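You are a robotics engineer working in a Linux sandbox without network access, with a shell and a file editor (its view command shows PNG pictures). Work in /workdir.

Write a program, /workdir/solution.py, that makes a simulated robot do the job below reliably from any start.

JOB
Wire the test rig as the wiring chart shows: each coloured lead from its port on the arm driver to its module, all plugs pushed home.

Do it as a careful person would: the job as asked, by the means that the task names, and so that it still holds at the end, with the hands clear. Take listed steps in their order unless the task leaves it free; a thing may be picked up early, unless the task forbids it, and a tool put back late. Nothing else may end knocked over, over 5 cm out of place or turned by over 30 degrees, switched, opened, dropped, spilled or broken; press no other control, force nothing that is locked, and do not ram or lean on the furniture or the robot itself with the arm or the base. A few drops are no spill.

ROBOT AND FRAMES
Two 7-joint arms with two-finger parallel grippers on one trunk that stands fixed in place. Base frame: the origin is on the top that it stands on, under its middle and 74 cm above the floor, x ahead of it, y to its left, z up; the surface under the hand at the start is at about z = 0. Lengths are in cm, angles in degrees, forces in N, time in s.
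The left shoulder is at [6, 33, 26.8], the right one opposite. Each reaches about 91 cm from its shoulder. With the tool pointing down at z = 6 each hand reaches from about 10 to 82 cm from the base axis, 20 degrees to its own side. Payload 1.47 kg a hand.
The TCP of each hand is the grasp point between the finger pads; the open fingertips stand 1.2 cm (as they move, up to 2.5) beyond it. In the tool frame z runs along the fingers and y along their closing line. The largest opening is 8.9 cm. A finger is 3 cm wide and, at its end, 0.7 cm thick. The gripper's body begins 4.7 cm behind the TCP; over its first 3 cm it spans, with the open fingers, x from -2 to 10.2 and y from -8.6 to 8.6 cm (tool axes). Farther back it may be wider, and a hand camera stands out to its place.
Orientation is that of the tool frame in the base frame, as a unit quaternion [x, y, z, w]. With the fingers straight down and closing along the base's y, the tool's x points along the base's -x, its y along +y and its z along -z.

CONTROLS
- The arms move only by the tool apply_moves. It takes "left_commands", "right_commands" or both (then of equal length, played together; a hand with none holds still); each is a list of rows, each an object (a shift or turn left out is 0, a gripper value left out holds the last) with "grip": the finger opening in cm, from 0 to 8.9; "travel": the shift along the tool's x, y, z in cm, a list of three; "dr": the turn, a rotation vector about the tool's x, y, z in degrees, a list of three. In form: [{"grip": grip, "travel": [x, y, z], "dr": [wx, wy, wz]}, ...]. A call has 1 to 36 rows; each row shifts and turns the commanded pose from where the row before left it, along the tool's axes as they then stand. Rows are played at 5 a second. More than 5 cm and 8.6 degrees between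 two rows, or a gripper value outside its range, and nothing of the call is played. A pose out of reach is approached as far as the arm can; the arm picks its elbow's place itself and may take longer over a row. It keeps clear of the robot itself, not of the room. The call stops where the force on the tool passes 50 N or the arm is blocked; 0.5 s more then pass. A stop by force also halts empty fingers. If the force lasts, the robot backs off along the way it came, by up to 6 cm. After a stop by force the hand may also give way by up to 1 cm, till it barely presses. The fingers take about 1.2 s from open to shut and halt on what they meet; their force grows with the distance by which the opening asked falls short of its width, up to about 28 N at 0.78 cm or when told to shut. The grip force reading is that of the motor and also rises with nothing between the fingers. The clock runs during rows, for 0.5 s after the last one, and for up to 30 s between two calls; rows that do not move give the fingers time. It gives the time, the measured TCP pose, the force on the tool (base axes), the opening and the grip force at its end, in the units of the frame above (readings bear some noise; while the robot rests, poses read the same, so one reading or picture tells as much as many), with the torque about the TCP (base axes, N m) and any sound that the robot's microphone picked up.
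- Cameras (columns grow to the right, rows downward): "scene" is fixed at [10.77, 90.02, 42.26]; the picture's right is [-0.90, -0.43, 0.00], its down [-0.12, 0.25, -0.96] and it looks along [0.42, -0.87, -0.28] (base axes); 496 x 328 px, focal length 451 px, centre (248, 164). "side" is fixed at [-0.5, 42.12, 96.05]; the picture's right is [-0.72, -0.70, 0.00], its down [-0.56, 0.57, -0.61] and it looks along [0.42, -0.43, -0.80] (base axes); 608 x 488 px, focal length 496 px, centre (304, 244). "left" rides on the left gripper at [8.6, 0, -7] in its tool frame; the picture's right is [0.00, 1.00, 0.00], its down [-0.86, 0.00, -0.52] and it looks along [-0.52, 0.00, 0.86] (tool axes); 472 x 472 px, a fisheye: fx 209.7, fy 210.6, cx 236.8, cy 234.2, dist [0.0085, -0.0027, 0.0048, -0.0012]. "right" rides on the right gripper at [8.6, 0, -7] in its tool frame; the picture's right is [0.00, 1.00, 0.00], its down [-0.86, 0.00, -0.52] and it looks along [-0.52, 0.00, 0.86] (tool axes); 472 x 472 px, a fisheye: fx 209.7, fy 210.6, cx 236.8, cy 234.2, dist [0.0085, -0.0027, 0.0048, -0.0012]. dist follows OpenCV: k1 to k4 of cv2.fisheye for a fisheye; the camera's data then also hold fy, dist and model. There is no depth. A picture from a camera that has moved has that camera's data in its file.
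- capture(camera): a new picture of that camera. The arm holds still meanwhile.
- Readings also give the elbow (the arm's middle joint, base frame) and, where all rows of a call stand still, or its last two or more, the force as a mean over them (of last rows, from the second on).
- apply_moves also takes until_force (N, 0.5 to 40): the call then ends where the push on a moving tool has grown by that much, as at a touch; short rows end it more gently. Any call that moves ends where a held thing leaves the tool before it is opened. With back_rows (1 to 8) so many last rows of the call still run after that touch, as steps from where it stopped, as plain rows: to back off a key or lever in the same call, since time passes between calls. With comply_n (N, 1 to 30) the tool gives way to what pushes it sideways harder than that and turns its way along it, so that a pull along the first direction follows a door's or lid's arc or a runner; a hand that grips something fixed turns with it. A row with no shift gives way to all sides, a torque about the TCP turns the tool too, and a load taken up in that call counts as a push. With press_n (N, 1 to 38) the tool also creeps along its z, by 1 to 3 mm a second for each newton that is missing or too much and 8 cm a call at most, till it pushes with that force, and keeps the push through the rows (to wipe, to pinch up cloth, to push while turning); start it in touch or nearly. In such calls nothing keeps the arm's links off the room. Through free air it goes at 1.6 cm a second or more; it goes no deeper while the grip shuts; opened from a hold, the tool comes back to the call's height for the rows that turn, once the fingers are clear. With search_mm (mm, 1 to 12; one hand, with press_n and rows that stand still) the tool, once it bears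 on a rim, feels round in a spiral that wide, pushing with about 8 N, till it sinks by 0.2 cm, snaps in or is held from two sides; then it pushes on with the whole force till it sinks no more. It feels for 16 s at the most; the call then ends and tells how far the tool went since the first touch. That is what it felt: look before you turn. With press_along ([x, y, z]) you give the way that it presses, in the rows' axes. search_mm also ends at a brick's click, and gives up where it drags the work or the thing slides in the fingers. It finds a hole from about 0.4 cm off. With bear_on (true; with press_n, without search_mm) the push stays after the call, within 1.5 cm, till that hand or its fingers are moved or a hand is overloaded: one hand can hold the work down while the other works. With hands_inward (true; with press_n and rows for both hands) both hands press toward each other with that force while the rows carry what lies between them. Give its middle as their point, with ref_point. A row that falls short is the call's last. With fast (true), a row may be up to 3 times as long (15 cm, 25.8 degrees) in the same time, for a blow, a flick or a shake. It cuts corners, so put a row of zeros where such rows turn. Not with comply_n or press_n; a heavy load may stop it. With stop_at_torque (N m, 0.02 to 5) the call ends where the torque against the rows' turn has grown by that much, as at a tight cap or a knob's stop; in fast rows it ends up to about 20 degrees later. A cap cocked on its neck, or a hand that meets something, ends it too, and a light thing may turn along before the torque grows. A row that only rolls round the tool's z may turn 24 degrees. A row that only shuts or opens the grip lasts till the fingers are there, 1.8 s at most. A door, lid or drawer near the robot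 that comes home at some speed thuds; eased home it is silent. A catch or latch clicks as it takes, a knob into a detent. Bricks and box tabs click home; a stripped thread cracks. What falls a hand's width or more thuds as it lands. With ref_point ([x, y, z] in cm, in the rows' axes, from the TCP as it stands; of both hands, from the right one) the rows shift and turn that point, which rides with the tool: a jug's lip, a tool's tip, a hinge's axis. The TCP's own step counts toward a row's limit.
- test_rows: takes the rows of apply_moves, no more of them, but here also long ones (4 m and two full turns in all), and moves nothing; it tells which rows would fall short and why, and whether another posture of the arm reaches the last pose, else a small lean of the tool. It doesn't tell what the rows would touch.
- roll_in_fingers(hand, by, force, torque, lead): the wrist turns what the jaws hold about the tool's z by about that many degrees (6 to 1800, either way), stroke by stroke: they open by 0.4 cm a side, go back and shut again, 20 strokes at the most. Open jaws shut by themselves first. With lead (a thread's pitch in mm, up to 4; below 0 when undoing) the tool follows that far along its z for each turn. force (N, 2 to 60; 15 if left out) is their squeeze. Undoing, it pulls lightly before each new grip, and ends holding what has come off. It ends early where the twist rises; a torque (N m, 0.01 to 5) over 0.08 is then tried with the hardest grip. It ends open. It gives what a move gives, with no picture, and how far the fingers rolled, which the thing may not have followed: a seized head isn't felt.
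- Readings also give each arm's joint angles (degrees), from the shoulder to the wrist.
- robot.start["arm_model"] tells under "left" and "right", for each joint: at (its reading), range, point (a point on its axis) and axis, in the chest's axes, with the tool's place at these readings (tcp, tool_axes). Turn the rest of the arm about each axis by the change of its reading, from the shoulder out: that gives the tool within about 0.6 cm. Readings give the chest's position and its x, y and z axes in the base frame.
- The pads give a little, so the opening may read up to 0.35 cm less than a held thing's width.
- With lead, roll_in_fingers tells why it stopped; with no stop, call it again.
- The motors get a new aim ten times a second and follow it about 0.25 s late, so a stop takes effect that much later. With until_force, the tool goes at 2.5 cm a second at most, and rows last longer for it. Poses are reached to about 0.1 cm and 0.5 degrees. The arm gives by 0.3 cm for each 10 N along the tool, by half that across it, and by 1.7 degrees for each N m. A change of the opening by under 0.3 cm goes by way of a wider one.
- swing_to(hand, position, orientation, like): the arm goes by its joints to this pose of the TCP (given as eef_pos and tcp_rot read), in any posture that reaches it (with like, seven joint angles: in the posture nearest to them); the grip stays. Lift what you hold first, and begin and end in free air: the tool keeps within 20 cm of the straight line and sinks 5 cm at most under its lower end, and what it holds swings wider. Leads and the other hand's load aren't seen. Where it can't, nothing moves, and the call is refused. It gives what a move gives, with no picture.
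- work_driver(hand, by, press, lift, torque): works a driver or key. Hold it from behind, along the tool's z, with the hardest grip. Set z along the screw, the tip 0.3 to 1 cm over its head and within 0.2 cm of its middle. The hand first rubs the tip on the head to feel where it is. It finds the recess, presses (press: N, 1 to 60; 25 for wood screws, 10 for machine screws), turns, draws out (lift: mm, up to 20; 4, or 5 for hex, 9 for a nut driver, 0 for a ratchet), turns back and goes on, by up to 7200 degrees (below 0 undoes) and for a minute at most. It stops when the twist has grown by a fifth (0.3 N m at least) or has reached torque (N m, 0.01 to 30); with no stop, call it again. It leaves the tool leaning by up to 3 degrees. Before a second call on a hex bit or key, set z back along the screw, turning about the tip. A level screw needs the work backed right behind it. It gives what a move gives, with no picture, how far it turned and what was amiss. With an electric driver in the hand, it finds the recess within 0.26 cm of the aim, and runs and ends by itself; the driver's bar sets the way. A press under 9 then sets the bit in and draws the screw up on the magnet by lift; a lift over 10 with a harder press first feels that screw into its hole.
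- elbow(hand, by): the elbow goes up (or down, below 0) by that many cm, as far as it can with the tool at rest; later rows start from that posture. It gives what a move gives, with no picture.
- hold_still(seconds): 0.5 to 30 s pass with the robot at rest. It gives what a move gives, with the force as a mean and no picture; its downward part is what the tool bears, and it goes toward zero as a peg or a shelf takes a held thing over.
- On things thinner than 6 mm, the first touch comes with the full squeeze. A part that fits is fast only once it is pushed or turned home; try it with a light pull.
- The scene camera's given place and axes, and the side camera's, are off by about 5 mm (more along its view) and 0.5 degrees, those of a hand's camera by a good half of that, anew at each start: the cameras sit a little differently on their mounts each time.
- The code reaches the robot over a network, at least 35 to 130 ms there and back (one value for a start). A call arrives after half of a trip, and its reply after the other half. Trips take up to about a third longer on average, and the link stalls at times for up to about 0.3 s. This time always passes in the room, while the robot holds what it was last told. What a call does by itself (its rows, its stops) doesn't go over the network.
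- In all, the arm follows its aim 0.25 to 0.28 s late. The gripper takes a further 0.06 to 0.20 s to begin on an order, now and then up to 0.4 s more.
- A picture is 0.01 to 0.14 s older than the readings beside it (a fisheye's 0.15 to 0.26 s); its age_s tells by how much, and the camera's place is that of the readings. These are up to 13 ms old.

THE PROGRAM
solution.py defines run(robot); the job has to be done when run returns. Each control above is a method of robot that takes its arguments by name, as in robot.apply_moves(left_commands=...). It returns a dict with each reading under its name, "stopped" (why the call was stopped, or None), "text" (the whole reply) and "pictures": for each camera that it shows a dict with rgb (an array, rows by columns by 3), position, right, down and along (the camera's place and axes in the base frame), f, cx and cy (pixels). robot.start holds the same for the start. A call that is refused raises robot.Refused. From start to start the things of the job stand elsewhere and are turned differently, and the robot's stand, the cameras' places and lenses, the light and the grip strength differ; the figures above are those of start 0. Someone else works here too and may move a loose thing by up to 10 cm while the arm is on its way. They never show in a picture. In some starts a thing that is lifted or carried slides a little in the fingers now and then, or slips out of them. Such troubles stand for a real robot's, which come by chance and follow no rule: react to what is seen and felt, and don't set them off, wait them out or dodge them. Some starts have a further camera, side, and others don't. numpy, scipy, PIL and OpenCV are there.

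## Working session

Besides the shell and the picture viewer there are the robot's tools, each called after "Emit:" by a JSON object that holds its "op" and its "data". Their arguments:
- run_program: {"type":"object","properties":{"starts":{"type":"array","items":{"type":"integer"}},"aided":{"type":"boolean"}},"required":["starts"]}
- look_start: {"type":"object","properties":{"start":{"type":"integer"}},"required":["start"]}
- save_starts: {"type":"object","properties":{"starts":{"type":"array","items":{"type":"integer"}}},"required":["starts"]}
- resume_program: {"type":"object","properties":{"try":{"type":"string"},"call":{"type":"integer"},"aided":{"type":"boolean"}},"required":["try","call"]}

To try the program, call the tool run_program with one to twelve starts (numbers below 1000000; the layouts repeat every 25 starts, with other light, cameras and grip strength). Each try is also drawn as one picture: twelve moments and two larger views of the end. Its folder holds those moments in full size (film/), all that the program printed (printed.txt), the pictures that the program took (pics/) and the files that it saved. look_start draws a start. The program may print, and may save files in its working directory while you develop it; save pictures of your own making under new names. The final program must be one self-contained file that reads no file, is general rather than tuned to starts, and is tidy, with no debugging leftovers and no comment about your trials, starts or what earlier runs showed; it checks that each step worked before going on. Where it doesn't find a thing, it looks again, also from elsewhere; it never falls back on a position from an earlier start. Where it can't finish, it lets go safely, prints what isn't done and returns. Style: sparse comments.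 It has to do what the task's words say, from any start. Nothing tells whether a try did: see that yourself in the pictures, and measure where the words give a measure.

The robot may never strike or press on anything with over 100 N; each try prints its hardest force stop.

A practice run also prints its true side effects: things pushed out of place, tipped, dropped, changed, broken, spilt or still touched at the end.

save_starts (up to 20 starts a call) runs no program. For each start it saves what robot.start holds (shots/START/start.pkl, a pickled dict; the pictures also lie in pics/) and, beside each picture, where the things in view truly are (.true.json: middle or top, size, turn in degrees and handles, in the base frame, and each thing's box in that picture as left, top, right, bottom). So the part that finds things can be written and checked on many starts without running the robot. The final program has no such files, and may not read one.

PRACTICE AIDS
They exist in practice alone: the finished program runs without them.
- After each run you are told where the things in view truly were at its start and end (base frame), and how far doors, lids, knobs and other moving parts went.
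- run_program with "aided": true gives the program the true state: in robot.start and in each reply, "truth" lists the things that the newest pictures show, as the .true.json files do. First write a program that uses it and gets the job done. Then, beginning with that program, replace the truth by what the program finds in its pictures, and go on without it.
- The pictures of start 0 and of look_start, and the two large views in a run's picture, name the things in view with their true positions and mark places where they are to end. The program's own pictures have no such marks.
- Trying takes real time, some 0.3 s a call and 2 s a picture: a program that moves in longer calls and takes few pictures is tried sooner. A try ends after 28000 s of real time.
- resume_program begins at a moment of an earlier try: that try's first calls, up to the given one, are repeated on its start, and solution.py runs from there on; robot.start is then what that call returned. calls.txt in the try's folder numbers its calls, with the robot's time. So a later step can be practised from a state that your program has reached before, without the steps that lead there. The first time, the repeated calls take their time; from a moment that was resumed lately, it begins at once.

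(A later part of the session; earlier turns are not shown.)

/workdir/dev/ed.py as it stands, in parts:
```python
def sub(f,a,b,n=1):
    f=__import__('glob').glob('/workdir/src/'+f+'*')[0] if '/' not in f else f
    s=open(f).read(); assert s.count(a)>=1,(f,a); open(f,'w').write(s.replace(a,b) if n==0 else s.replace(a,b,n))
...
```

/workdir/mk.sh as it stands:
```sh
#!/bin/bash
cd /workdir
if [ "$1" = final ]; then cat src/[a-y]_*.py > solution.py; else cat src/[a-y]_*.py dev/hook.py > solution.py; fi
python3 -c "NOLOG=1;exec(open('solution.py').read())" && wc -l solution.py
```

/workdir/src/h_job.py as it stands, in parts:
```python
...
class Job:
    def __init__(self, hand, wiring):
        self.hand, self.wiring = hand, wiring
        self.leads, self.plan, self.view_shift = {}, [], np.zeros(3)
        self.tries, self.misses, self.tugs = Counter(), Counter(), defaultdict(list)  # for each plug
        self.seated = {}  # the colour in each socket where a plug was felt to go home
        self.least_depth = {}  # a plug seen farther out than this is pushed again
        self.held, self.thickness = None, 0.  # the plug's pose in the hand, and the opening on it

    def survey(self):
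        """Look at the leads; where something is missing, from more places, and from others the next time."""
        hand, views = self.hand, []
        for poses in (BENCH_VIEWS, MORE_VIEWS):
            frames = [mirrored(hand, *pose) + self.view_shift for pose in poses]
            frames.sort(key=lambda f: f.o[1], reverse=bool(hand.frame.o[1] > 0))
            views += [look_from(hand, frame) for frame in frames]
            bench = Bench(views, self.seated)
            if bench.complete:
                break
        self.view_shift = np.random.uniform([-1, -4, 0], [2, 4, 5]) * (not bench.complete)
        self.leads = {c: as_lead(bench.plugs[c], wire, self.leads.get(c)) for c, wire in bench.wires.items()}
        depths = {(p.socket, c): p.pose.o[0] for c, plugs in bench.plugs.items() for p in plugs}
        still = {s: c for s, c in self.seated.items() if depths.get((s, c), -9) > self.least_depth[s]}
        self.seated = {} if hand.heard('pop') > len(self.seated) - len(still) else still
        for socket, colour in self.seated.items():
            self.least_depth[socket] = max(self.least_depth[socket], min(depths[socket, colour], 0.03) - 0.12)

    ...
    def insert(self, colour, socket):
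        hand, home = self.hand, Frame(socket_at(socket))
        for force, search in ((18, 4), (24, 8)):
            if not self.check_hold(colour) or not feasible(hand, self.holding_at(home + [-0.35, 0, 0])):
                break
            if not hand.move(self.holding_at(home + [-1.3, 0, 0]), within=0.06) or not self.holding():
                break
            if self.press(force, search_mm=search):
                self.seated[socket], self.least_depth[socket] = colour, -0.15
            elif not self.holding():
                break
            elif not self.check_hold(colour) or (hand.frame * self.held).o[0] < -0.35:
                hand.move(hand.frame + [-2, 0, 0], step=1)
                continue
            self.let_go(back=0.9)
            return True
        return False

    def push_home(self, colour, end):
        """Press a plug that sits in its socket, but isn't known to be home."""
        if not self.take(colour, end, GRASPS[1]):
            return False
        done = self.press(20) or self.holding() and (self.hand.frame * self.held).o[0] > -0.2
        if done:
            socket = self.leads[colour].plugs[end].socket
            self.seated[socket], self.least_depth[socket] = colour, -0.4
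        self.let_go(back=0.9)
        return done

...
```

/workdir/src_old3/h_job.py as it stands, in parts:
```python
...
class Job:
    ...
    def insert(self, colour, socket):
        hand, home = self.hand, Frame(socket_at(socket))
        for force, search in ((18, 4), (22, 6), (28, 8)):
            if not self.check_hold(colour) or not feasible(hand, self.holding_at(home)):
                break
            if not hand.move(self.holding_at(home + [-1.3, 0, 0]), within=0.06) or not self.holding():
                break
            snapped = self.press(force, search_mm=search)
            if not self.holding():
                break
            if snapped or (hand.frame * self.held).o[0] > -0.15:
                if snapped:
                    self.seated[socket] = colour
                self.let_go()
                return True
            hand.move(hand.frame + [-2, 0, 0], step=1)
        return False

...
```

Emit:
{"op": "run_program", "data": {"starts": [0], "aided": true}}

```text
start 0: the program ran to its end; ended at 477 s after 272 calls; force stops 0; side effects: none; picture: runs/033_start0/film.png
truly, at the start (base frame, cm): yellow lead middle [27.9, 1.3, 0.3]; yellow plug middle [39.4, 6.4, 0.8], turned -91.0 degrees; yellow plug middle [39.3, -0.8, 0.8], turned -91.0 degrees; red lead middle [24.7, -13.3, 0.3]; red plug middle [36.9, -14.1, 0.8], turned -111.0 degrees; red plug middle [34.3, -20.8, 0.8], turned -111.0 degrees; green lead middle [26.2, 22.0, 0.3]; green plug middle [36.6, 28.3, 0.8], turned -76.0 degrees; green plug middle [38.3, 21.3, 0.8], turned -76.0 degrees; blue lead middle [20.3, 9.7, 0.3]; blue plug middle [31.9, 13.6, 0.8], turned -88.0 degrees; blue plug middle [32.1, 6.4, 0.8], turned -88.0 degrees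; folded red t-shirt middle [24.0, 53.8, 3.1], turned -89.0 degrees; folded red t-shirt middle [24.3, 54.2, 1.0], turned -91.0 degrees
truly, at the end (base frame, cm): yellow lead middle [27.9, 1.3, 0.3]; yellow plug middle [39.4, 6.4, 0.8], turned -90.0 degrees; yellow plug middle [39.3, -0.8, 0.8], turned -91.0 degrees; red lead middle [24.7, -13.3, 0.3]; red plug middle [36.9, -14.1, 0.8], turned -111.0 degrees; red plug middle [34.3, -20.8, 0.8], turned -111.0 degrees; green lead middle [10.5, 15.9, 0.3]; green plug middle [21.9, 17.9, 0.8], turned -98.0 degrees; green plug middle [22.4, 12.6, 0.8], turned -93.0 degrees; blue lead middle [22.8, 16.2, 0.4]; blue plug middle [35.7, 22.6, 0.8], turned -87.0 degrees; blue plug middle [32.2, 6.5, 0.8], turned -95.0 degrees; relay middle [30.0, -44.0, 2.4], turned -90.0 degrees; vacuum pump middle [30.0, -37.8, 3.8], turned -90.0 degrees; clamp plate middle [38.0, -37.0, 2.3], turned -90.0 degrees; large parts board middle [29.5, -37.0, 1.0], turned -90.0 degrees
 []
    pull (0.11 15.40 4.00 y-0 p0.1) [1.29, -2.19, -0.04] 1.59 []
    pull (0.12 15.40 4.00 y-0 p0.3) [4.04, -3.06, 0.2] 1.59 []
    pull (0.12 15.40 4.00 y-0 p0.3) [4.0, -3.04, 0.01] 1.59 []
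    pull (0.11 15.40 4.01 y-0 p0.5) [5.86, -2.16, 0.0] 1.59 []
    pull (0.11 15.40 4.01 y-0 p0.5) [5.63, -2.07, 0.06] 1.59 []
    pull (0.11 15.41 4.01 y-0 p0.5) [6.65, -4.03, 0.03] 1.59 []
    pull (0.07 15.39 4.02 y-0 p0.6) [8.02, -3.11, 0.06] 1.59 []
    pull (-0.01 15.37 4.01 y-0 p0.6) [7.8, -3.13, 0.21] 1.59 []
    pull (-0.09 15.42 4.03 y-0 p0.6) [7.5, -2.73, -0.01] 1.59 []
pulled depth -0.19 []
    taken (-0.11 15.40 4.00 y-1 p0.0) [0.05, -2.46, -0.04] 1.6 []
snap 0 [-20.3   -2.67  10.  ] (0.17 15.39 3.93 y-1 p-1.0)
    pressed (0.18 15.39 3.92 y-1 p-1.0) [-20.88, -2.07, 10.07] 1.6 []
pressed 20 {} depth 0.10 []
    taken (0.12 15.42 4.00 y-1 p0.0) [-1.16, -2.45, -0.06] 1.59 []
snap 0 [-28.6   -2.85  13.5 ] (0.24 15.38 3.83 y-1 p-1.7)
    pressed (0.25 15.38 3.83 y-1 p-1.7) [-28.48, -2.41, 13.7] 1.59 []
pressed 30 {} depth 0.10 []
    taken (0.07 15.44 4.00 y-1 p0.0) [-0.97, -3.11, 0.02] 1.62 []
snap 0 [-1.2 -0.5  0.3] (0.06 15.40 4.04 y-1 p-3.9)
    pressed (0.07 15.40 4.04 y-1 p-3.9) [-1.07, 0.25, 0.51] 1.62 []
pressed 24 {'search_mm': 4} depth 0.03 []
    taken (0.12 15.40 4.00 y-1 p-0.0) [-0.33, -2.54, -0.08] 1.6 []
    pull (0.13 15.40 3.99 y-1 p0.0) [0.91, -2.4, 0.0] 1.6 []
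    pull (0.12 15.41 3.98 y-1 p0.1) [2.66, -3.03, -0.02] 1.6 []
    pull (0.12 15.41 3.98 y-1 p0.1) [2.85, -3.06, 0.18] 1.6 []
    pull (0.12 15.40 3.99 y-1 p0.2) [6.04, -2.71, 0.41] 1.6 []
    pull (0.12 15.40 3.99 y-1 p0.2) [6.12, -2.49, -0.1] 1.6 []
    pull (0.11 15.41 3.99 y-1 p0.2) [7.89, -1.61, 0.13] 1.6 []
    pull (0.05 15.41 3.98 y-1 p0.2) [7.96, -2.18, -0.03] 1.6 []
    pull (-0.02 15.41 3.97 y-1 p0.2) [8.06, -3.33, 0.25] 1.6 []
    pull (-0.17 15.43 3.96 y-1 p0.2) [7.87, -2.74, 0.1] 1.6 []
    pull (-0.17 15.43 3.96 y-1 p0.2) [7.95, -2.86, 0.15] 1.6 []
    pull (-0.22 15.41 4.00 y-1 p0.2) [8.0, -3.56, 0.05] 1.6 []
    pull (-0.56 15.43 4.00 y-1 p-0.0) [0.57, -3.45, 0.04] 1.6 ['heard: pop']
    pull (-0.70 15.40 4.01 y-1 p0.0) [0.41, -2.48, 0.16] 1.6 []
    pull (-0.71 15.40 3.99 y-1 p0.1) [-0.16, -2.87, 1.48] 1.6 []
    pull (-0.87 15.53 3.93 y-1 p-0.1) [-0.28, 0.0, 0.02] 1.6 []
    pull (-0.87 15.53 3.93 y-1 p-0.1) [0.29, -0.07, -0.02] 1.6 []
    pull (-1.03 15.55 3.94 y-1 p-0.1) [-0.16, 0.07, 0.09] 1.6 []
    pull (-1.10 15.52 3.95 y-1 p-0.1) [0.11, 0.09, 0.0] 1.6 []
```

```bash
cd /workdir; python3 - <<'E'
import re,glob,collections,numpy as np
D=collections.defaultdict(list)
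for f in sorted(glob.glob('runs/02[468]_*/log.txt')+glob.glob('runs/030_*/log.txt')):
    seq=collections.defaultdict(list)
    for l in open(f):
        if l.startswith('        ') and '|' in l:
            for m in re.finditer(r'(?:^\s+[a-z]+\s*|\| )(\d) \((-?[\d.]+) ',l):
                seq[int(m[1])].append(float(m[2]))
    for s,v in seq.items():
        D[s]+=v
        if min(v)<-0.05: print(f,s,v)
for s in sorted(D): print(s,np.percentile(D[s],[1,5,50,95,99]).round(2),len(D[s]))
E
grep -l push_home runs/02[468]_*/log.txt runs/030_*/log.txt
```

```text
runs/024_start319/log.txt 2 [0.02, 0.05, 0.03, 0.03, 0.04, 0.05, 0.01, -0.08, -0.07, -0.05, -0.07]
runs/024_start319/log.txt 6 [-0.02, -0.03, -0.06, -0.06, -0.04, -0.08, -0.07, -0.07, -0.06, -0.06]
runs/024_start322/log.txt 6 [0.02, -0.0, 0.01, 0.02, 0.01, 0.02, 0.0, 0.02, 0.01, 0.01, -0.41, -0.04, 0.02]
runs/024_start322/log.txt 2 [0.04, 0.05, 0.06, 0.06, 0.07, 0.06, 0.06, 0.04, 0.05, -0.13, -0.14, 0.04, 0.04]
runs/024_start334/log.txt 1 [0.04, 0.06, 0.03, 0.03, 0.03, 0.02, -0.15, -0.15, -0.14, -0.15, -0.15, 0.07]
runs/026_start408/log.txt 6 [0.03, 0.03, 0.04, 0.03, 0.05, -0.24, -0.26, -0.01, -0.01, -0.02]
runs/026_start412/log.txt 6 [0.02, 0.0, 0.0, 0.01, 0.02, 0.0, -0.05, -0.06, -0.06, -0.06, -0.06, -0.08, -0.07, -0.06, -0.05, -0.04, -0.06, -0.06, -0.07, -0.05, -0.06, -0.07, -0.07]
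runs/026_start412/log.txt 0 [-0.04, -0.06, -0.06, -0.04, -0.08, -0.05, -0.04, -0.05, -0.06, -0.06, -0.03]
runs/026_start419/log.txt 1 [0.11, 0.12, 0.11, 0.1, 0.11, -0.38, -0.41, -0.38, -0.01, -0.0]
runs/026_start419/log.txt 5 [0.1, 0.07, -0.05, -0.06, -0.06, -0.07, -0.06]
runs/026_start422/log.txt 1 [0.06, 0.07, 0.06, 0.06, 0.06, 0.04, -0.3, 0.01]
runs/028_start460/log.txt 6 [-0.0, -0.02, -0.04, -0.02, -0.02, -0.06]
runs/028_start473/log.txt 5 [0.07, 0.03, 0.07, -0.2, -0.18, -0.18, -0.18, -0.18, 0.03]
runs/028_start473/log.txt 1 [0.06, 0.06, -0.31, -0.31, -0.3, -0.31, -0.31, 0.04]
runs/030_start487/log.txt 6 [-0.02, 0.01, -0.01, 0.01, 0.02, -0.01, 0.01, -0.03, 0.01, -0.03, 0.0, -0.02, 0.01, -0.01, 0.01, -0.09, -0.01, 0.0, 0.0, -0.01]
runs/030_start494/log.txt 1 [0.04, 0.06, 0.06, 0.04, 0.06, 0.04, -0.07, -0.07, -0.07, -0.07, -0.07]
runs/030_start495/log.txt 5 [0.1, 0.09, 0.07, 0.05, 0.09, -0.14, -0.14, -0.13, -0.12, -0.13, -0.12, -0.13]
runs/030_start495/log.txt 7 [0.03, -0.41, -0.3, -0.31, -0.29, -0.31, -0.32, -0.33]
0 [-0.06 -0.05  0.02  0.06  0.07] 110
1 [-0.31 -0.05  0.05  0.08  0.1 ] 368
2 [-0.07  0.01  0.05  0.09  0.1 ] 382
3 [-0.01  0.01  0.04  0.09  0.11] 208
4 [0.02 0.03 0.06 0.09 0.1 ] 195
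5 [-0.18 -0.02  0.07  0.11  0.12] 335
6 [-0.08 -0.06  0.01  0.04  0.06] 423
7 [-0.33 -0.29  0.03  0.07  0.08] 120
runs/024_start322/log.txt
runs/024_start334/log.txt
runs/026_start408/log.txt
runs/026_start419/log.txt
runs/026_start422/log.txt
runs/028_start473/log.txt
runs/030_start495/log.txt
```

```bash
cd /workdir; cat dev/ed.py; cp -r src src_old7; python3 - <<'E'
import sys; sys.path.insert(0,'dev')
from ed import *
sub('h',"self.least_depth = {}  # a plug seen farther out than this is pushed again","self.least_depth = defaultdict(lambda: -0.12)  # a plug seen farther out than this is pushed again")
sub('h',"min(depths[socket, colour], 0.03) - 0.12)","min(depths[socket, colour], 0.04) - 0.11)")
sub('h',"self.seated[socket], self.least_depth[socket] = colour, -0.15","self.seated[socket] = colour")
sub('h',"""            self.seated[socket], self.least_depth[socket] = colour, -0.4
""","""            self.seated[socket] = colour
            self.least_depth[socket] -= 0.03
""")
E
grep -n "least_depth\|self.seated\[" src/h_job.py; sed -n '/def insert/,/def push_home/p' src/h_job.py
```

```text
def sub(f,a,b,n=1):
    f=__import__('glob').glob('/workdir/src/'+f+'*')[0] if '/' not in f else f
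    s=open(f).read(); assert s.count(a)>=1,(f,a); open(f,'w').write(s.replace(a,b) if n==0 else s.replace(a,b,n))
def between(f,a,b,new):
    f=__import__('glob').glob('/workdir/src/'+f+'*')[0] if '/' not in f else f
    s=open(f).read(); i=s.index(a); j=s.index(b,i) if b else len(s); open(f,'w').write(s[:i]+new+s[j:])
89:        self.least_depth = defaultdict(lambda: -0.12)  # a plug seen farther out than this is pushed again
105:        still = {s: c for s, c in self.seated.items() if depths.get((s, c), -9) > self.least_depth[s]}
108:            self.least_depth[socket] = max(self.least_depth[socket], min(depths[socket, colour], 0.04) - 0.11)
272:                self.seated[socket] = colour
289:            self.seated[socket] = colour
290:            self.least_depth[socket] -= 0.03
    def insert(self, colour, socket):
        hand, home = self.hand, Frame(socket_at(socket))
        for force, search in ((18, 4), (24, 8)):
            if not self.check_hold(colour) or not feasible(hand, self.holding_at(home + [-0.35, 0, 0])):
                break
            if not hand.move(self.holding_at(home + [-1.3, 0, 0]), within=0.06) or not self.holding():
                break
            if self.press(force, search_mm=search):
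                self.seated[socket] = colour
            elif not self.holding():
                break
            elif not self.check_hold(colour) or (hand.frame * self.held).o[0] < -0.35:
                hand.move(hand.frame + [-2, 0, 0], step=1)
                continue
            self.let_go(back=0.9)
            return True
        return False

    def push_home(self, colour, end):
```

```bash
cd /workdir; python3 - <<'E'
import sys; sys.path.insert(0,'dev')
from ed import *
sub('h',"""            self.seated[socket] = colour
            self.least_depth[socket] -= 0.03
""","""            self.seated[socket], self.least_depth[socket] = colour, max(self.least_depth[socket] - 0.04, -0.2)
""")
E
./mk.sh
```

```text
1510 solution.py
```

Emit:
{"op": "run_program", "data": {"starts": [520,545,531,556,512,537,523,534,519,508,522,503]}}

```text
start 520: the program ran to its end; ended at 590 s after 289 calls; force stops 0; side effects: none; picture: runs/034_start520/film.png
truly, at the start (base frame, cm): yellow lead middle [24.4, 3.0, 0.3]; yellow plug middle [36.1, 6.5, 0.8], turned -90.0 degrees; yellow plug middle [36.0, -0.7, 0.8], turned -90.0 degrees; red lead middle [23.5, -16.7, 0.3]; red plug middle [33.4, -9.5, 0.8], turned -71.0 degrees; red plug middle [35.7, -16.4, 0.8], turned -71.0 degrees; green lead middle [18.9, 20.1, 0.5]; green plug middle [27.4, 28.8, 0.8], turned -64.0 degrees; green plug middle [30.9, 22.5, 0.8], turned -60.0 degrees; blue lead middle [19.5, 17.5, 0.4]; blue plug middle [31.4, 15.2, 0.8], turned -119.0 degrees; blue plug middle [28.0, 8.7, 0.8], turned -116.0 degrees; rubber pad middle [30.0, -30.8, 1.4], turned -90.0 degrees; folded red t-shirt middle [24.0, 53.8, 3.1], turned -89.0 degrees; thumb nut middle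 [21.7, -30.8, 1.5], turned -90.0 degrees; clamp plate middle [38.0, -37.0, 2.3], turned -90.0 degrees
truly, at the end (base frame, cm): yellow lead middle [33.7, 4.6, 3.6]; yellow plug middle [40.9, 13.8, 4.0], turned -88.0 degrees; yellow plug middle [40.9, -8.3, 4.0], turned -94.0 degrees; red lead middle [34.0, 16.3, 3.6]; red plug middle [40.9, 9.3, 4.0], turned -90.0 degrees; red plug middle [40.9, 31.4, 4.0], turned -87.0 degrees; green lead middle [33.3, -2.6, 3.4]; green plug middle [41.0, -17.5, 4.0], turned -91.0 degrees; green plug middle [41.0, 4.7, 4.0], turned -90.0 degrees; blue lead middle [30.8, 12.0, 2.1]; blue plug middle [41.0, 22.5, 4.0], turned -90.0 degrees; blue plug middle [40.9, 0.1, 4.0], turned -91.0 degrees; relay middle [30.0, -44.0, 2.4], turned -90.0 degrees; vacuum pump middle [30.0, -37.8, 3.8], turned -90.0 degrees; clamp plate middle [38.0, -37.0, 2.3], turned -90.0 degrees; leaflet middle [55.9, -62.0, 15.4], turned -90.0 degrees
All leads are plugged in as the chart shows.

start 545: the program ran to its end; ended at 586 s after 275 calls; force stops 0; side effects: none; picture: runs/034_start545/film.png
truly, at the start (base frame, cm): yellow lead middle [24.4, 3.0, 0.3]; yellow plug middle [36.1, 6.5, 0.8], turned -90.0 degrees; yellow plug middle [36.0, -0.7, 0.8], turned -90.0 degrees; red lead middle [23.5, -16.7, 0.3]; red plug middle [33.4, -9.5, 0.8], turned -71.0 degrees; red plug middle [35.7, -16.3, 0.8], turned -71.0 degrees; green lead middle [18.9, 20.1, 0.5]; green plug middle [27.4, 28.8, 0.8], turned -64.0 degrees; green plug middle [30.9, 22.6, 0.8], turned -60.0 degrees; blue lead middle [19.5, 17.5, 0.4]; blue plug middle [31.4, 15.2, 0.8], turned -119.0 degrees; blue plug middle [28.0, 8.7, 0.8],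 turned -116.0 degrees; folded red t-shirt middle [24.0, 53.8, 3.1], turned -89.0 degrees; folded red t-shirt middle [24.3, 54.2, 1.0], turned -91.0 degrees
truly, at the end (base frame, cm): yellow lead middle [30.8, 2.8, 1.9]; yellow plug middle [40.9, 13.9, 4.1], turned -90.0 degrees; yellow plug middle [41.0, -8.5, 4.0], turned -91.0 degrees; red lead middle [31.5, 20.2, 3.6]; red plug middle [40.9, 9.3, 4.1], turned -90.0 degrees; red plug middle [40.9, 31.5, 4.1], turned -90.0 degrees; green lead middle [31.4, -5.9, 3.4]; green plug middle [40.9, -17.5, 4.1], turned -90.0 degrees; green plug middle [41.0, 4.7, 4.0], turned -90.0 degrees; blue lead middle [30.7, 11.3, 2.0]; blue plug middle [40.9, 22.5, 4.0], turned -89.0 degrees; blue plug middle [41.0, 0.1, 4.0], turned -91.0 degrees; relay middle [30.0, -44.0, 2.4], turned -90.0 degrees; vacuum pump middle [30.0, -37.8, 3.8], turned -90.0 degrees; clamp plate middle [38.0, -37.0, 2.3], turned -90.0 degrees; large parts board middle [29.5, -37.0, 1.0], turned -90.0 degrees
All leads are plugged in as the chart shows.

start 531: the program ran to its end; ended at 629 s after 287 calls; force stops 0; side effects: none; picture: runs/034_start531/film.png
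truly, at the start (base frame, cm): yellow lead middle [32.7, 0.3, 0.3]; yellow plug middle [44.9, 0.7, 0.8], turned -106.0 degrees; yellow plug middle [42.9, -6.2, 0.8], turned -106.0 degrees; red lead middle [18.9, 0.8, 0.4]; red plug middle [31.1, 0.5, 0.8], turned -108.0 degrees; red plug middle [28.7, -6.3, 0.8], turned -109.0 degrees; green lead middle [29.2, 27.2, 0.3]; green plug middle [41.3, 28.9, 0.8], turned -100.0 degrees; green plug middle [40.2, 21.7, 0.8], turned -100.0 degrees; blue lead middle [28.2, 13.5, 0.3]; blue plug middle [40.1, 16.0, 0.8], turned -95.0 degrees; blue plug middle [39.5, 8.9, 0.8], turned -95.0 degrees; rubber pad middle [35.0, -30.8, 1.4], turned -90.0 degrees; thumb nut middle [26.7, -30.8, 1.5], turned -90.0 degrees; vacuum pump middle [35.0, -37.8, 3.8], turned -90.0 degrees; clamp plate middle [43.0, -37.0, 2.3], turned -90.0 degrees
truly, at the end (base frame, cm): yellow lead middle [35.8, 2.7, 1.9]; yellow plug middle [45.9, 13.9, 4.0], turned -89.0 degrees; yellow plug middle [46.0, -8.5, 4.0], turned -90.0 degrees; red lead middle [35.7, 20.3, 2.1]; red plug middle [46.0, 31.5, 4.0], turned -90.0 degrees; red plug middle [45.9, 9.3, 4.0], turned -90.0 degrees; green lead middle [36.6, -6.2, 3.5]; green plug middle [46.0, -17.5, 4.1], turned -90.0 degrees; green plug middle [45.9, 4.7, 4.0], turned -90.0 degrees; blue lead middle [35.9, 10.4, 1.8]; blue plug middle [45.9, 22.5, 4.0], turned -88.0 degrees; blue plug middle [45.9, 0.1, 4.1], turned -90.0 degrees; relay middle [35.0, -44.0, 2.4], turned -90.0 degrees; vacuum pump middle [35.0, -37.8, 3.8], turned -90.0 degrees; clamp plate middle [43.0, -37.0, 2.3], turned -90.0 degrees; thumb nut middle [26.7, -43.2, 1.5], turned -90.0 degrees
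All leads are plugged in as the chart shows.

start 556: the program ran to its end; ended at 608 s after 290 calls; force stops 0; side effects: none; picture: runs/034_start556/film.png
truly, at the start (base frame, cm): yellow lead middle [32.7, 0.3, 0.3]; yellow plug middle [44.9, 0.7, 0.8], turned -106.0 degrees; yellow plug middle [42.9, -6.2, 0.8], turned -106.0 degrees; red lead middle [18.9, 0.8, 0.4]; red plug middle [31.1, 0.5, 0.8], turned -108.0 degrees; red plug middle [28.7, -6.3, 0.8], turned -109.0 degrees; green lead middle [29.2, 27.2, 0.3]; green plug middle [41.3, 28.9, 0.8], turned -100.0 degrees; green plug middle [40.2, 21.7, 0.8], turned -100.0 degrees; blue lead middle [28.2, 13.5, 0.3]; blue plug middle [40.1, 16.0, 0.8], turned -95.0 degrees; blue plug middle [39.5, 8.9, 0.8], turned -95.0 degrees; rubber pad middle [35.0, -30.8, 1.4], turned -90.0 degrees; thumb nut middle [26.7, -30.8, 1.5], turned -90.0 degrees; clamp plate middle [43.0, -37.0, 2.3], turned -90.0 degrees; vacuum pump middle [35.0, -37.8, 3.8], turned -90.0 degrees
truly, at the end (base frame, cm): yellow lead middle [35.8, 2.7, 2.0]; yellow plug middle [45.9, 13.9, 4.0], turned -89.0 degrees; yellow plug middle [45.9, -8.5, 4.0], turned -91.0 degrees; red lead middle [35.7, 20.4, 2.2]; red plug middle [45.9, 31.5, 4.1], turned -90.0 degrees; red plug middle [45.9, 9.3, 4.0], turned -90.0 degrees; green lead middle [36.6, -6.2, 3.5]; green plug middle [46.0, -17.5, 4.1], turned -90.0 degrees; green plug middle [45.9, 4.7, 4.1], turned -90.0 degrees; blue lead middle [35.9, 10.5, 1.8]; blue plug middle [45.9, 22.5, 4.0], turned -88.0 degrees; blue plug middle [46.0, 0.1, 4.0], turned -91.0 degrees; relay middle [35.0, -44.0, 2.4], turned -90.0 degrees; vacuum pump middle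 [35.0, -37.8, 3.8], turned -90.0 degrees; thumb nut middle [26.7, -43.2, 1.5], turned -90.0 degrees; clamp plate middle [43.0, -37.0, 2.3], turned -90.0 degrees
All leads are plugged in as the chart shows.

start 512: the program ran to its end; ended at 701 s after 336 calls; force stops 0; side effects: none; picture: runs/034_start512/film.png
truly, at the start (base frame, cm): yellow lead middle [26.7, -9.0, 0.4]; yellow plug middle [34.5, 0.4, 0.8], turned -61.0 degrees; yellow plug middle [38.5, -5.7, 0.8], turned -57.0 degrees; red lead middle [26.5, -12.6, 0.5]; red plug middle [38.9, -14.2, 0.8], turned -112.0 degrees; red plug middle [35.4, -20.5, 0.8], turned -111.0 degrees; green lead middle [23.5, 28.2, 0.4]; green plug middle [34.2, 34.1, 0.8], turned -78.0 degrees; green plug middle [35.5, 27.2, 0.8], turned -82.0 degrees; blue lead middle [27.7, 24.6, 0.3]; blue plug middle [39.6, 21.5, 0.8], turned -122.0 degrees; blue plug middle [35.6, 15.5, 0.8], turned -117.0 degrees; folded red t-shirt middle [24.0, 53.8, 3.1], turned -89.0 degrees; rubber pad middle [30.0, -30.8, 1.4], turned -90.0 degrees
truly, at the end (base frame, cm): yellow lead middle [30.7, 2.8, 2.1]; yellow plug middle [40.9, 13.9, 4.0], turned -89.0 degrees; yellow plug middle [41.0, -8.5, 4.0], turned -91.0 degrees; red lead middle [31.4, 19.9, 3.5]; red plug middle [40.9, 9.3, 4.0], turned -90.0 degrees; red plug middle [40.9, 31.5, 4.1], turned -90.0 degrees; green lead middle [30.7, -6.3, 2.1]; green plug middle [40.9, 4.7, 4.1], turned -90.0 degrees; green plug middle [41.0, -17.5, 4.1], turned -90.0 degrees; blue lead middle [30.7, 11.8, 1.8]; blue plug middle [40.9, 22.5, 4.0], turned -90.0 degrees; blue plug middle [40.9, 0.2, 4.0], turned -92.0 degrees; relay middle [30.0,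 -44.0, 2.4], turned -90.0 degrees; vacuum pump middle [30.0, -37.8, 3.8], turned -90.0 degrees; clamp plate middle [38.0, -37.0, 2.3], turned -90.0 degrees; large parts board middle [29.5, -37.0, 1.0], turned -90.0 degrees
All leads are plugged in as the chart shows.

start 537: the program ran to its end; ended at 860 s after 428 calls; force stops 0; side effects: none; picture: runs/034_start537/film.png
truly, at the start (base frame, cm): yellow lead middle [26.7, -9.0, 0.4]; yellow plug middle [34.5, 0.4, 0.8], turned -61.0 degrees; yellow plug middle [38.5, -5.8, 0.8], turned -57.0 degrees; red lead middle [26.5, -12.6, 0.5]; red plug middle [38.9, -14.2, 0.8], turned -112.0 degrees; red plug middle [35.4, -20.5, 0.8], turned -111.0 degrees; green lead middle [23.5, 28.2, 0.4]; green plug middle [34.2, 34.1, 0.8], turned -79.0 degrees; green plug middle [35.5, 27.2, 0.8], turned -82.0 degrees; blue lead middle [27.7, 24.6, 0.3]; blue plug middle [39.6, 21.5, 0.8], turned -122.0 degrees; blue plug middle [35.6, 15.5, 0.8], turned -117.0 degrees; folded red t-shirt middle [24.0, 53.8, 3.1], turned -89.0 degrees; folded red t-shirt middle [24.3, 54.2, 1.0], turned -91.0 degrees; rubber pad middle [30.0, -30.8, 1.4], turned -90.0 degrees; thumb nut middle [21.7, -30.8, 1.5], turned -90.0 degrees
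truly, at the end (base frame, cm): yellow lead middle [30.7, 2.8, 2.1]; yellow plug middle [40.9, 13.9, 4.0], turned -89.0 degrees; yellow plug middle [41.0, -8.5, 4.0], turned -91.0 degrees; red lead middle [31.5, 20.0, 3.5]; red plug middle [40.9, 9.3, 4.0], turned -90.0 degrees; red plug middle [40.9, 31.5, 4.1], turned -90.0 degrees; green lead middle [30.7, -6.3, 2.1]; green plug middle [40.9, 4.7, 4.1], turned -90.0 degrees; green plug middle [41.0, -17.5, 4.1], turned -90.0 degrees; blue lead middle [30.7, 11.5, 1.8]; blue plug middle [40.9, 22.4, 4.0], turned -87.0 degrees; blue plug middle [40.9, 0.2, 4.0], turned -92.0 degrees; relay middle [30.0, -44.0, 2.4], turned -90.0 degrees; vacuum pump middle [30.0, -37.8, 3.8], turned -90.0 degrees; clamp plate middle [38.0, -37.0, 2.3], turned -90.0 degrees; large parts board middle [29.5, -37.0, 1.0], turned -90.0 degrees
All leads are plugged in as the chart shows.

start 523: the program ran to its end; ended at 620 s after 290 calls; force stops 0; side effects: none; picture: runs/034_start523/film.png
truly, at the start (base frame, cm): yellow lead middle [19.7, 3.3, 0.3]; yellow plug middle [31.9, 2.6, 0.8], turned -110.0 degrees; yellow plug middle [29.4, -4.1, 0.8], turned -110.0 degrees; red lead middle [25.4, -22.2, 0.3]; red plug middle [35.1, -15.4, 0.8], turned -67.0 degrees; red plug middle [37.9, -22.0, 0.8], turned -67.0 degrees; green lead middle [16.4, 22.7, 0.3]; green plug middle [26.1, 30.1, 0.8], turned -70.0 degrees; green plug middle [28.6, 23.3, 0.8], turned -70.0 degrees; blue lead middle [24.7, 17.6, 0.3]; blue plug middle [37.2, 20.8, 0.8], turned -110.0 degrees; blue plug middle [34.7, 14.0, 0.8], turned -110.0 degrees; rubber pad middle [30.0, -30.8, 1.4], turned -90.0 degrees; thumb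 nut middle [21.7, -30.8, 1.5], turned -90.0 degrees; clamp plate middle [38.0, -37.0, 2.3], turned -90.0 degrees; vacuum pump middle [30.0, -37.8, 3.8], turned -90.0 degrees
truly, at the end (base frame, cm): yellow lead middle [30.8, 2.8, 2.0]; yellow plug middle [40.9, 13.9, 4.0], turned -90.0 degrees; yellow plug middle [41.0, -8.5, 4.0], turned -91.0 degrees; red lead middle [31.5, 20.1, 3.3]; red plug middle [40.9, 9.3, 4.1], turned -90.0 degrees; red plug middle [40.9, 31.5, 4.1], turned -90.0 degrees; green lead middle [31.6, -6.2, 3.5]; green plug middle [40.9, -17.5, 4.1], turned -90.0 degrees; green plug middle [41.0, 4.7, 4.0], turned -90.0 degrees; blue lead middle [31.0, 10.0, 2.0]; blue plug middle [40.9, 22.5, 4.1], turned -90.0 degrees; blue plug middle [40.9, 0.1, 4.0], turned -91.0 degrees; relay middle [30.0, -44.0, 2.4], turned -90.0 degrees; vacuum pump middle [30.0, -37.8, 3.8], turned -90.0 degrees; clamp plate middle [38.0, -37.0, 2.3], turned -90.0 degrees; leaflet middle [55.9, -62.0, 15.4], turned -90.0 degrees
All leads are plugged in as the chart shows.

start 534: the program ran to its end; ended at 621 s after 293 calls; force stops 0; side effects: none; picture: runs/034_start534/film.png
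truly, at the start (base frame, cm): yellow lead middle [29.1, -1.4, 0.3]; yellow plug middle [37.3, 6.2, 0.8], turned -72.0 degrees; yellow plug middle [39.6, -0.6, 0.8], turned -72.0 degrees; red lead middle [11.6, -6.0, 0.3]; red plug middle [21.7, 0.8, 0.8], turned -73.0 degrees; red plug middle [23.8, -6.1, 0.8], turned -73.0 degrees; green lead middle [26.6, 28.3, 0.3]; green plug middle [38.3, 31.5, 0.8], turned -92.0 degrees; green plug middle [38.1, 24.3, 0.8], turned -92.0 degrees; blue lead middle [18.3, 6.8, 0.3]; blue plug middle [28.8, 13.2, 0.8], turned -76.0 degrees; blue plug middle [30.5, 6.2, 0.8], turned -76.0 degrees; folded red t-shirt middle [24.0, 53.8, 3.1], turned -89.0 degrees; folded red t-shirt middle [24.3, 54.2, 1.0], turned -91.0 degrees; rubber pad middle [30.0, -30.8, 1.4], turned -90.0 degrees
truly, at the end (base frame, cm): yellow lead middle [31.3, 1.9, 2.1]; yellow plug middle [40.9, 13.9, 4.0], turned -89.0 degrees; yellow plug middle [40.9, -8.5, 4.0], turned -91.0 degrees; red lead middle [30.7, 20.3, 2.2]; red plug middle [40.9, 31.5, 4.1], turned -90.0 degrees; red plug middle [40.9, 9.3, 4.1], turned -90.0 degrees; green lead middle [32.2, -6.3, 3.2]; green plug middle [40.9, -17.5, 4.1], turned -90.0 degrees; green plug middle [40.9, 4.7, 4.0], turned -89.0 degrees; blue lead middle [30.7, 11.2, 2.1]; blue plug middle [40.9, 22.5, 4.1], turned -90.0 degrees; blue plug middle [40.9, 0.1, 4.1], turned -90.0 degrees; relay middle [30.0, -44.0, 2.4], turned -90.0 degrees; vacuum pump middle [30.0, -37.8, 3.8], turned -90.0 degrees; clamp plate middle [38.0, -37.0, 2.3], turned -90.0 degrees; leaflet middle [55.9, -62.0, 15.4], turned -90.0 degrees
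All leads are plugged in as the chart shows.

start 519: the program ran to its end; ended at 922 s after 435 calls; force stops 0; side effects: none; picture: runs/034_start519/film.png
truly, at the start (base frame, cm): yellow lead middle [27.6, -3.3, 0.7]; yellow plug middle [37.1, 3.9, 0.8], turned -69.0 degrees; yellow plug middle [39.7, -2.8, 0.8], turned -69.0 degrees; red lead middle [25.0, -4.2, 0.3]; red plug middle [36.5, -8.2, 0.8], turned -126.0 degrees; red plug middle [32.2, -14.1, 0.8], turned -127.0 degrees; green lead middle [26.4, 24.0, 0.3]; green plug middle [37.1, 29.8, 0.8], turned -79.0 degrees; green plug middle [38.6, 22.7, 0.8], turned -79.0 degrees; blue lead middle [17.8, 2.9, 0.4]; blue plug middle [29.1, 7.8, 0.8], turned -83.0 degrees; blue plug middle [29.7, 0.6, 0.8], turned -84.0 degrees; folded red t-shirt middle [24.0, 53.8, 3.1], turned -89.0 degrees; folded red t-shirt middle [24.3, 54.2, 1.0], turned -91.0 degrees; rubber pad middle [30.0, -30.8, 1.4], turned -90.0 degrees
truly, at the end (base frame, cm): yellow lead middle [30.8, 1.7, 2.2]; yellow plug middle [40.9, 13.8, 4.0], turned -88.0 degrees; yellow plug middle [40.9, -8.5, 4.0], turned -89.0 degrees; red lead middle [32.1, 20.5, 3.2]; red plug middle [40.9, 9.3, 4.0], turned -90.0 degrees; red plug middle [41.0, 31.5, 4.0], turned -90.0 degrees; green lead middle [30.7, -6.1, 2.0]; green plug middle [41.0, 4.7, 4.0], turned -90.0 degrees; green plug middle [41.0, -17.5, 4.0], turned -91.0 degrees; blue lead middle [32.4, 14.9, 1.9]; blue plug middle [41.0, 22.5, 4.0], turned -91.0 degrees; blue plug middle [40.9, 0.2, 4.0], turned -93.0 degrees; relay middle [30.0, -44.0, 2.4], turned -90.0 degrees; vacuum pump middle [30.0, -37.8, 3.8], turned -90.0 degrees; clamp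 plate middle [38.0, -37.0, 2.3], turned -90.0 degrees; large parts board middle [29.5, -37.0, 1.0], turned -90.0 degrees
All leads are plugged in as the chart shows.

start 508: the program ran to its end; ended at 863 s after 401 calls; force stops 0; side effects: none; picture: runs/034_start508/film.png
truly, at the start (base frame, cm): yellow lead middle [25.8, 0.6, 0.3]; yellow plug middle [37.3, 4.6, 0.8], turned -88.0 degrees; yellow plug middle [37.5, -2.6, 0.8], turned -88.0 degrees; red lead middle [16.2, -9.1, 0.3]; red plug middle [28.4, -8.6, 0.8], turned -105.0 degrees; red plug middle [26.5, -15.6, 0.8], turned -105.0 degrees; green lead middle [26.1, 17.7, 0.3]; green plug middle [38.6, 20.6, 0.8], turned -89.0 degrees; green plug middle [36.8, 13.5, 0.8], turned -92.0 degrees; blue lead middle [26.2, 19.4, 0.4]; blue plug middle [36.7, 24.2, 0.8], turned -85.0 degrees; blue plug middle [38.8, 17.4, 0.8], turned -87.0 degrees; rubber pad middle [30.0, -30.8, 1.4], turned -90.0 degrees; folded red t-shirt middle [24.0, 53.8, 3.1], turned -89.0 degrees; thumb nut middle [21.7, -30.8, 1.5], turned -90.0 degrees; clamp plate middle [38.0, -37.0, 2.3], turned -90.0 degrees
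truly, at the end (base frame, cm): yellow lead middle [30.8, 2.7, 1.7]; yellow plug middle [40.9, 13.9, 4.0], turned -90.0 degrees; yellow plug middle [40.9, -8.5, 4.0], turned -91.0 degrees; red lead middle [32.7, 18.5, 3.8]; red plug middle [40.9, 9.3, 4.0], turned -91.0 degrees; red plug middle [40.9, 31.4, 4.0], turned -87.0 degrees; green lead middle [31.6, -6.2, 3.4]; green plug middle [41.0, -17.5, 4.0], turned -90.0 degrees; green plug middle [40.9, 4.7, 4.0], turned -89.0 degrees; blue lead middle [30.7, 11.3, 2.2]; blue plug middle [40.9, 22.5, 4.1], turned -90.0 degrees; blue plug middle [40.9, 0.1, 4.1], turned -90.0 degrees; relay middle [30.0, -44.0, 2.4], turned -90.0 degrees; vacuum pump middle [30.0, -37.8, 3.8], turned -90.0 degrees; clamp plate middle [38.0, -37.0, 2.3], turned -90.0 degrees; large parts board middle [29.5, -37.0, 1.0], turned -90.0 degrees
All leads are plugged in as the chart shows.

start 522: the program ran to its end; ended at 695 s after 321 calls; force stops 0; side effects: none; picture: runs/034_start522/film.png
truly, at the start (base frame, cm): yellow lead middle [32.2, 10.7, 0.4]; yellow plug middle [43.3, 16.2, 0.8], turned -86.0 degrees; yellow plug middle [43.8, 9.0, 0.8], turned -86.0 degrees; red lead middle [23.5, -2.1, 0.3]; red plug middle [34.1, 4.0, 0.8], turned -77.0 degrees; red plug middle [35.7, -3.0, 0.8], turned -77.0 degrees; green lead middle [23.0, 40.6, 0.3]; green plug middle [35.2, 41.3, 0.8], turned -104.0 degrees; green plug middle [33.5, 34.3, 0.8], turned -104.0 degrees; blue lead middle [24.3, 9.8, 0.3]; blue plug middle [34.4, 16.8, 0.8], turned -72.0 degrees; blue plug middle [36.5, 9.9, 0.8], turned -72.0 degrees; folded red t-shirt middle [29.0, 63.8, 3.1], turned -89.0 degrees; folded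 red t-shirt middle [29.3, 64.2, 1.0], turned -91.0 degrees; rubber pad middle [35.0, -20.8, 1.4], turned -90.0 degrees; clamp plate middle [43.0, -27.0, 2.3], turned -90.0 degrees
truly, at the end (base frame, cm): yellow lead middle [38.1, 17.1, 2.6]; yellow plug middle [45.9, 24.0, 3.9], turned -92.0 degrees; yellow plug middle [45.9, 1.6, 4.0], turned -93.0 degrees; red lead middle [35.7, 30.3, 2.2]; red plug middle [45.9, 41.5, 4.1], turned -90.0 degrees; red plug middle [45.9, 19.3, 4.1], turned -90.0 degrees; green lead middle [36.8, 3.7, 3.1]; green plug middle [45.9, -7.5, 4.1], turned -90.0 degrees; green plug middle [45.9, 14.7, 4.1], turned -90.0 degrees; blue lead middle [35.8, 20.7, 1.8]; blue plug middle [46.0, 32.5, 4.0], turned -90.0 degrees; blue plug middle [45.9, 10.1, 4.0], turned -90.0 degrees; relay middle [35.0, -34.0, 2.4], turned -90.0 degrees; pump chassis middle [31.0, -52.0, 4.1], turned -90.0 degrees; leaflet middle [60.9, -52.0, 15.4], turned -90.0 degrees; vacuum pump middle [35.0, -27.8, 3.8], turned -90.0 degrees
All leads are plugged in as the chart shows.

start 503: the program ran to its end; ended at 642 s after 301 calls; force stops 0; side effects: none; picture: runs/034_start503/film.png
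truly, at the start (base frame, cm): yellow lead middle [30.2, 8.1, 0.3]; yellow plug middle [42.4, 8.9, 0.8], turned -103.0 degrees; yellow plug middle [40.7, 1.9, 0.8], turned -103.0 degrees; red lead middle [29.3, -5.5, 0.3]; red plug middle [41.2, -2.9, 0.8], turned -95.0 degrees; red plug middle [40.6, -10.1, 0.8], turned -95.0 degrees; green lead middle [23.3, 30.2, 0.3]; green plug middle [34.3, 35.5, 0.8], turned -81.0 degrees; green plug middle [35.4, 28.4, 0.8], turned -81.0 degrees; blue lead middle [33.0, 25.5, 0.3]; blue plug middle [45.1, 29.6, 0.8], turned -116.0 degrees; blue plug middle [42.0, 23.1, 0.8], turned -116.0 degrees; folded red t-shirt middle [29.0, 58.8, 3.1], turned -89.0 degrees; folded red t-shirt middle [29.3, 59.2, 1.0], turned -91.0 degrees; rubber pad middle [35.0, -25.8, 1.4], turned -90.0 degrees; thumb nut middle [26.7, -25.8, 1.5], turned -90.0 degrees
truly, at the end (base frame, cm): yellow lead middle [35.8, 7.8, 1.9]; yellow plug middle [45.9, 18.9, 4.0], turned -90.0 degrees; yellow plug middle [46.0, -3.5, 4.0], turned -90.0 degrees; red lead middle [36.7, 25.3, 3.1]; red plug middle [45.9, 14.3, 4.0], turned -90.0 degrees; red plug middle [45.9, 36.5, 4.0], turned -90.0 degrees; green lead middle [35.7, -1.3, 2.1]; green plug middle [46.0, 9.7, 4.0], turned -90.0 degrees; green plug middle [46.0, -12.5, 4.1], turned -90.0 degrees; blue lead middle [36.7, 14.5, 2.2]; blue plug middle [45.9, 27.5, 4.0], turned -90.0 degrees; blue plug middle [46.0, 5.1, 4.0], turned -91.0 degrees; relay middle [35.0, -39.0, 2.4], turned -90.0 degrees; vacuum pump middle [35.0, -32.8, 3.8], turned -90.0 degrees; thumb nut middle [26.7, -38.2, 1.5], turned -90.0 degrees; pump chassis middle [31.0, -57.0, 4.1], turned -90.0 degrees
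All leads are plugged in as the chart shows.
```

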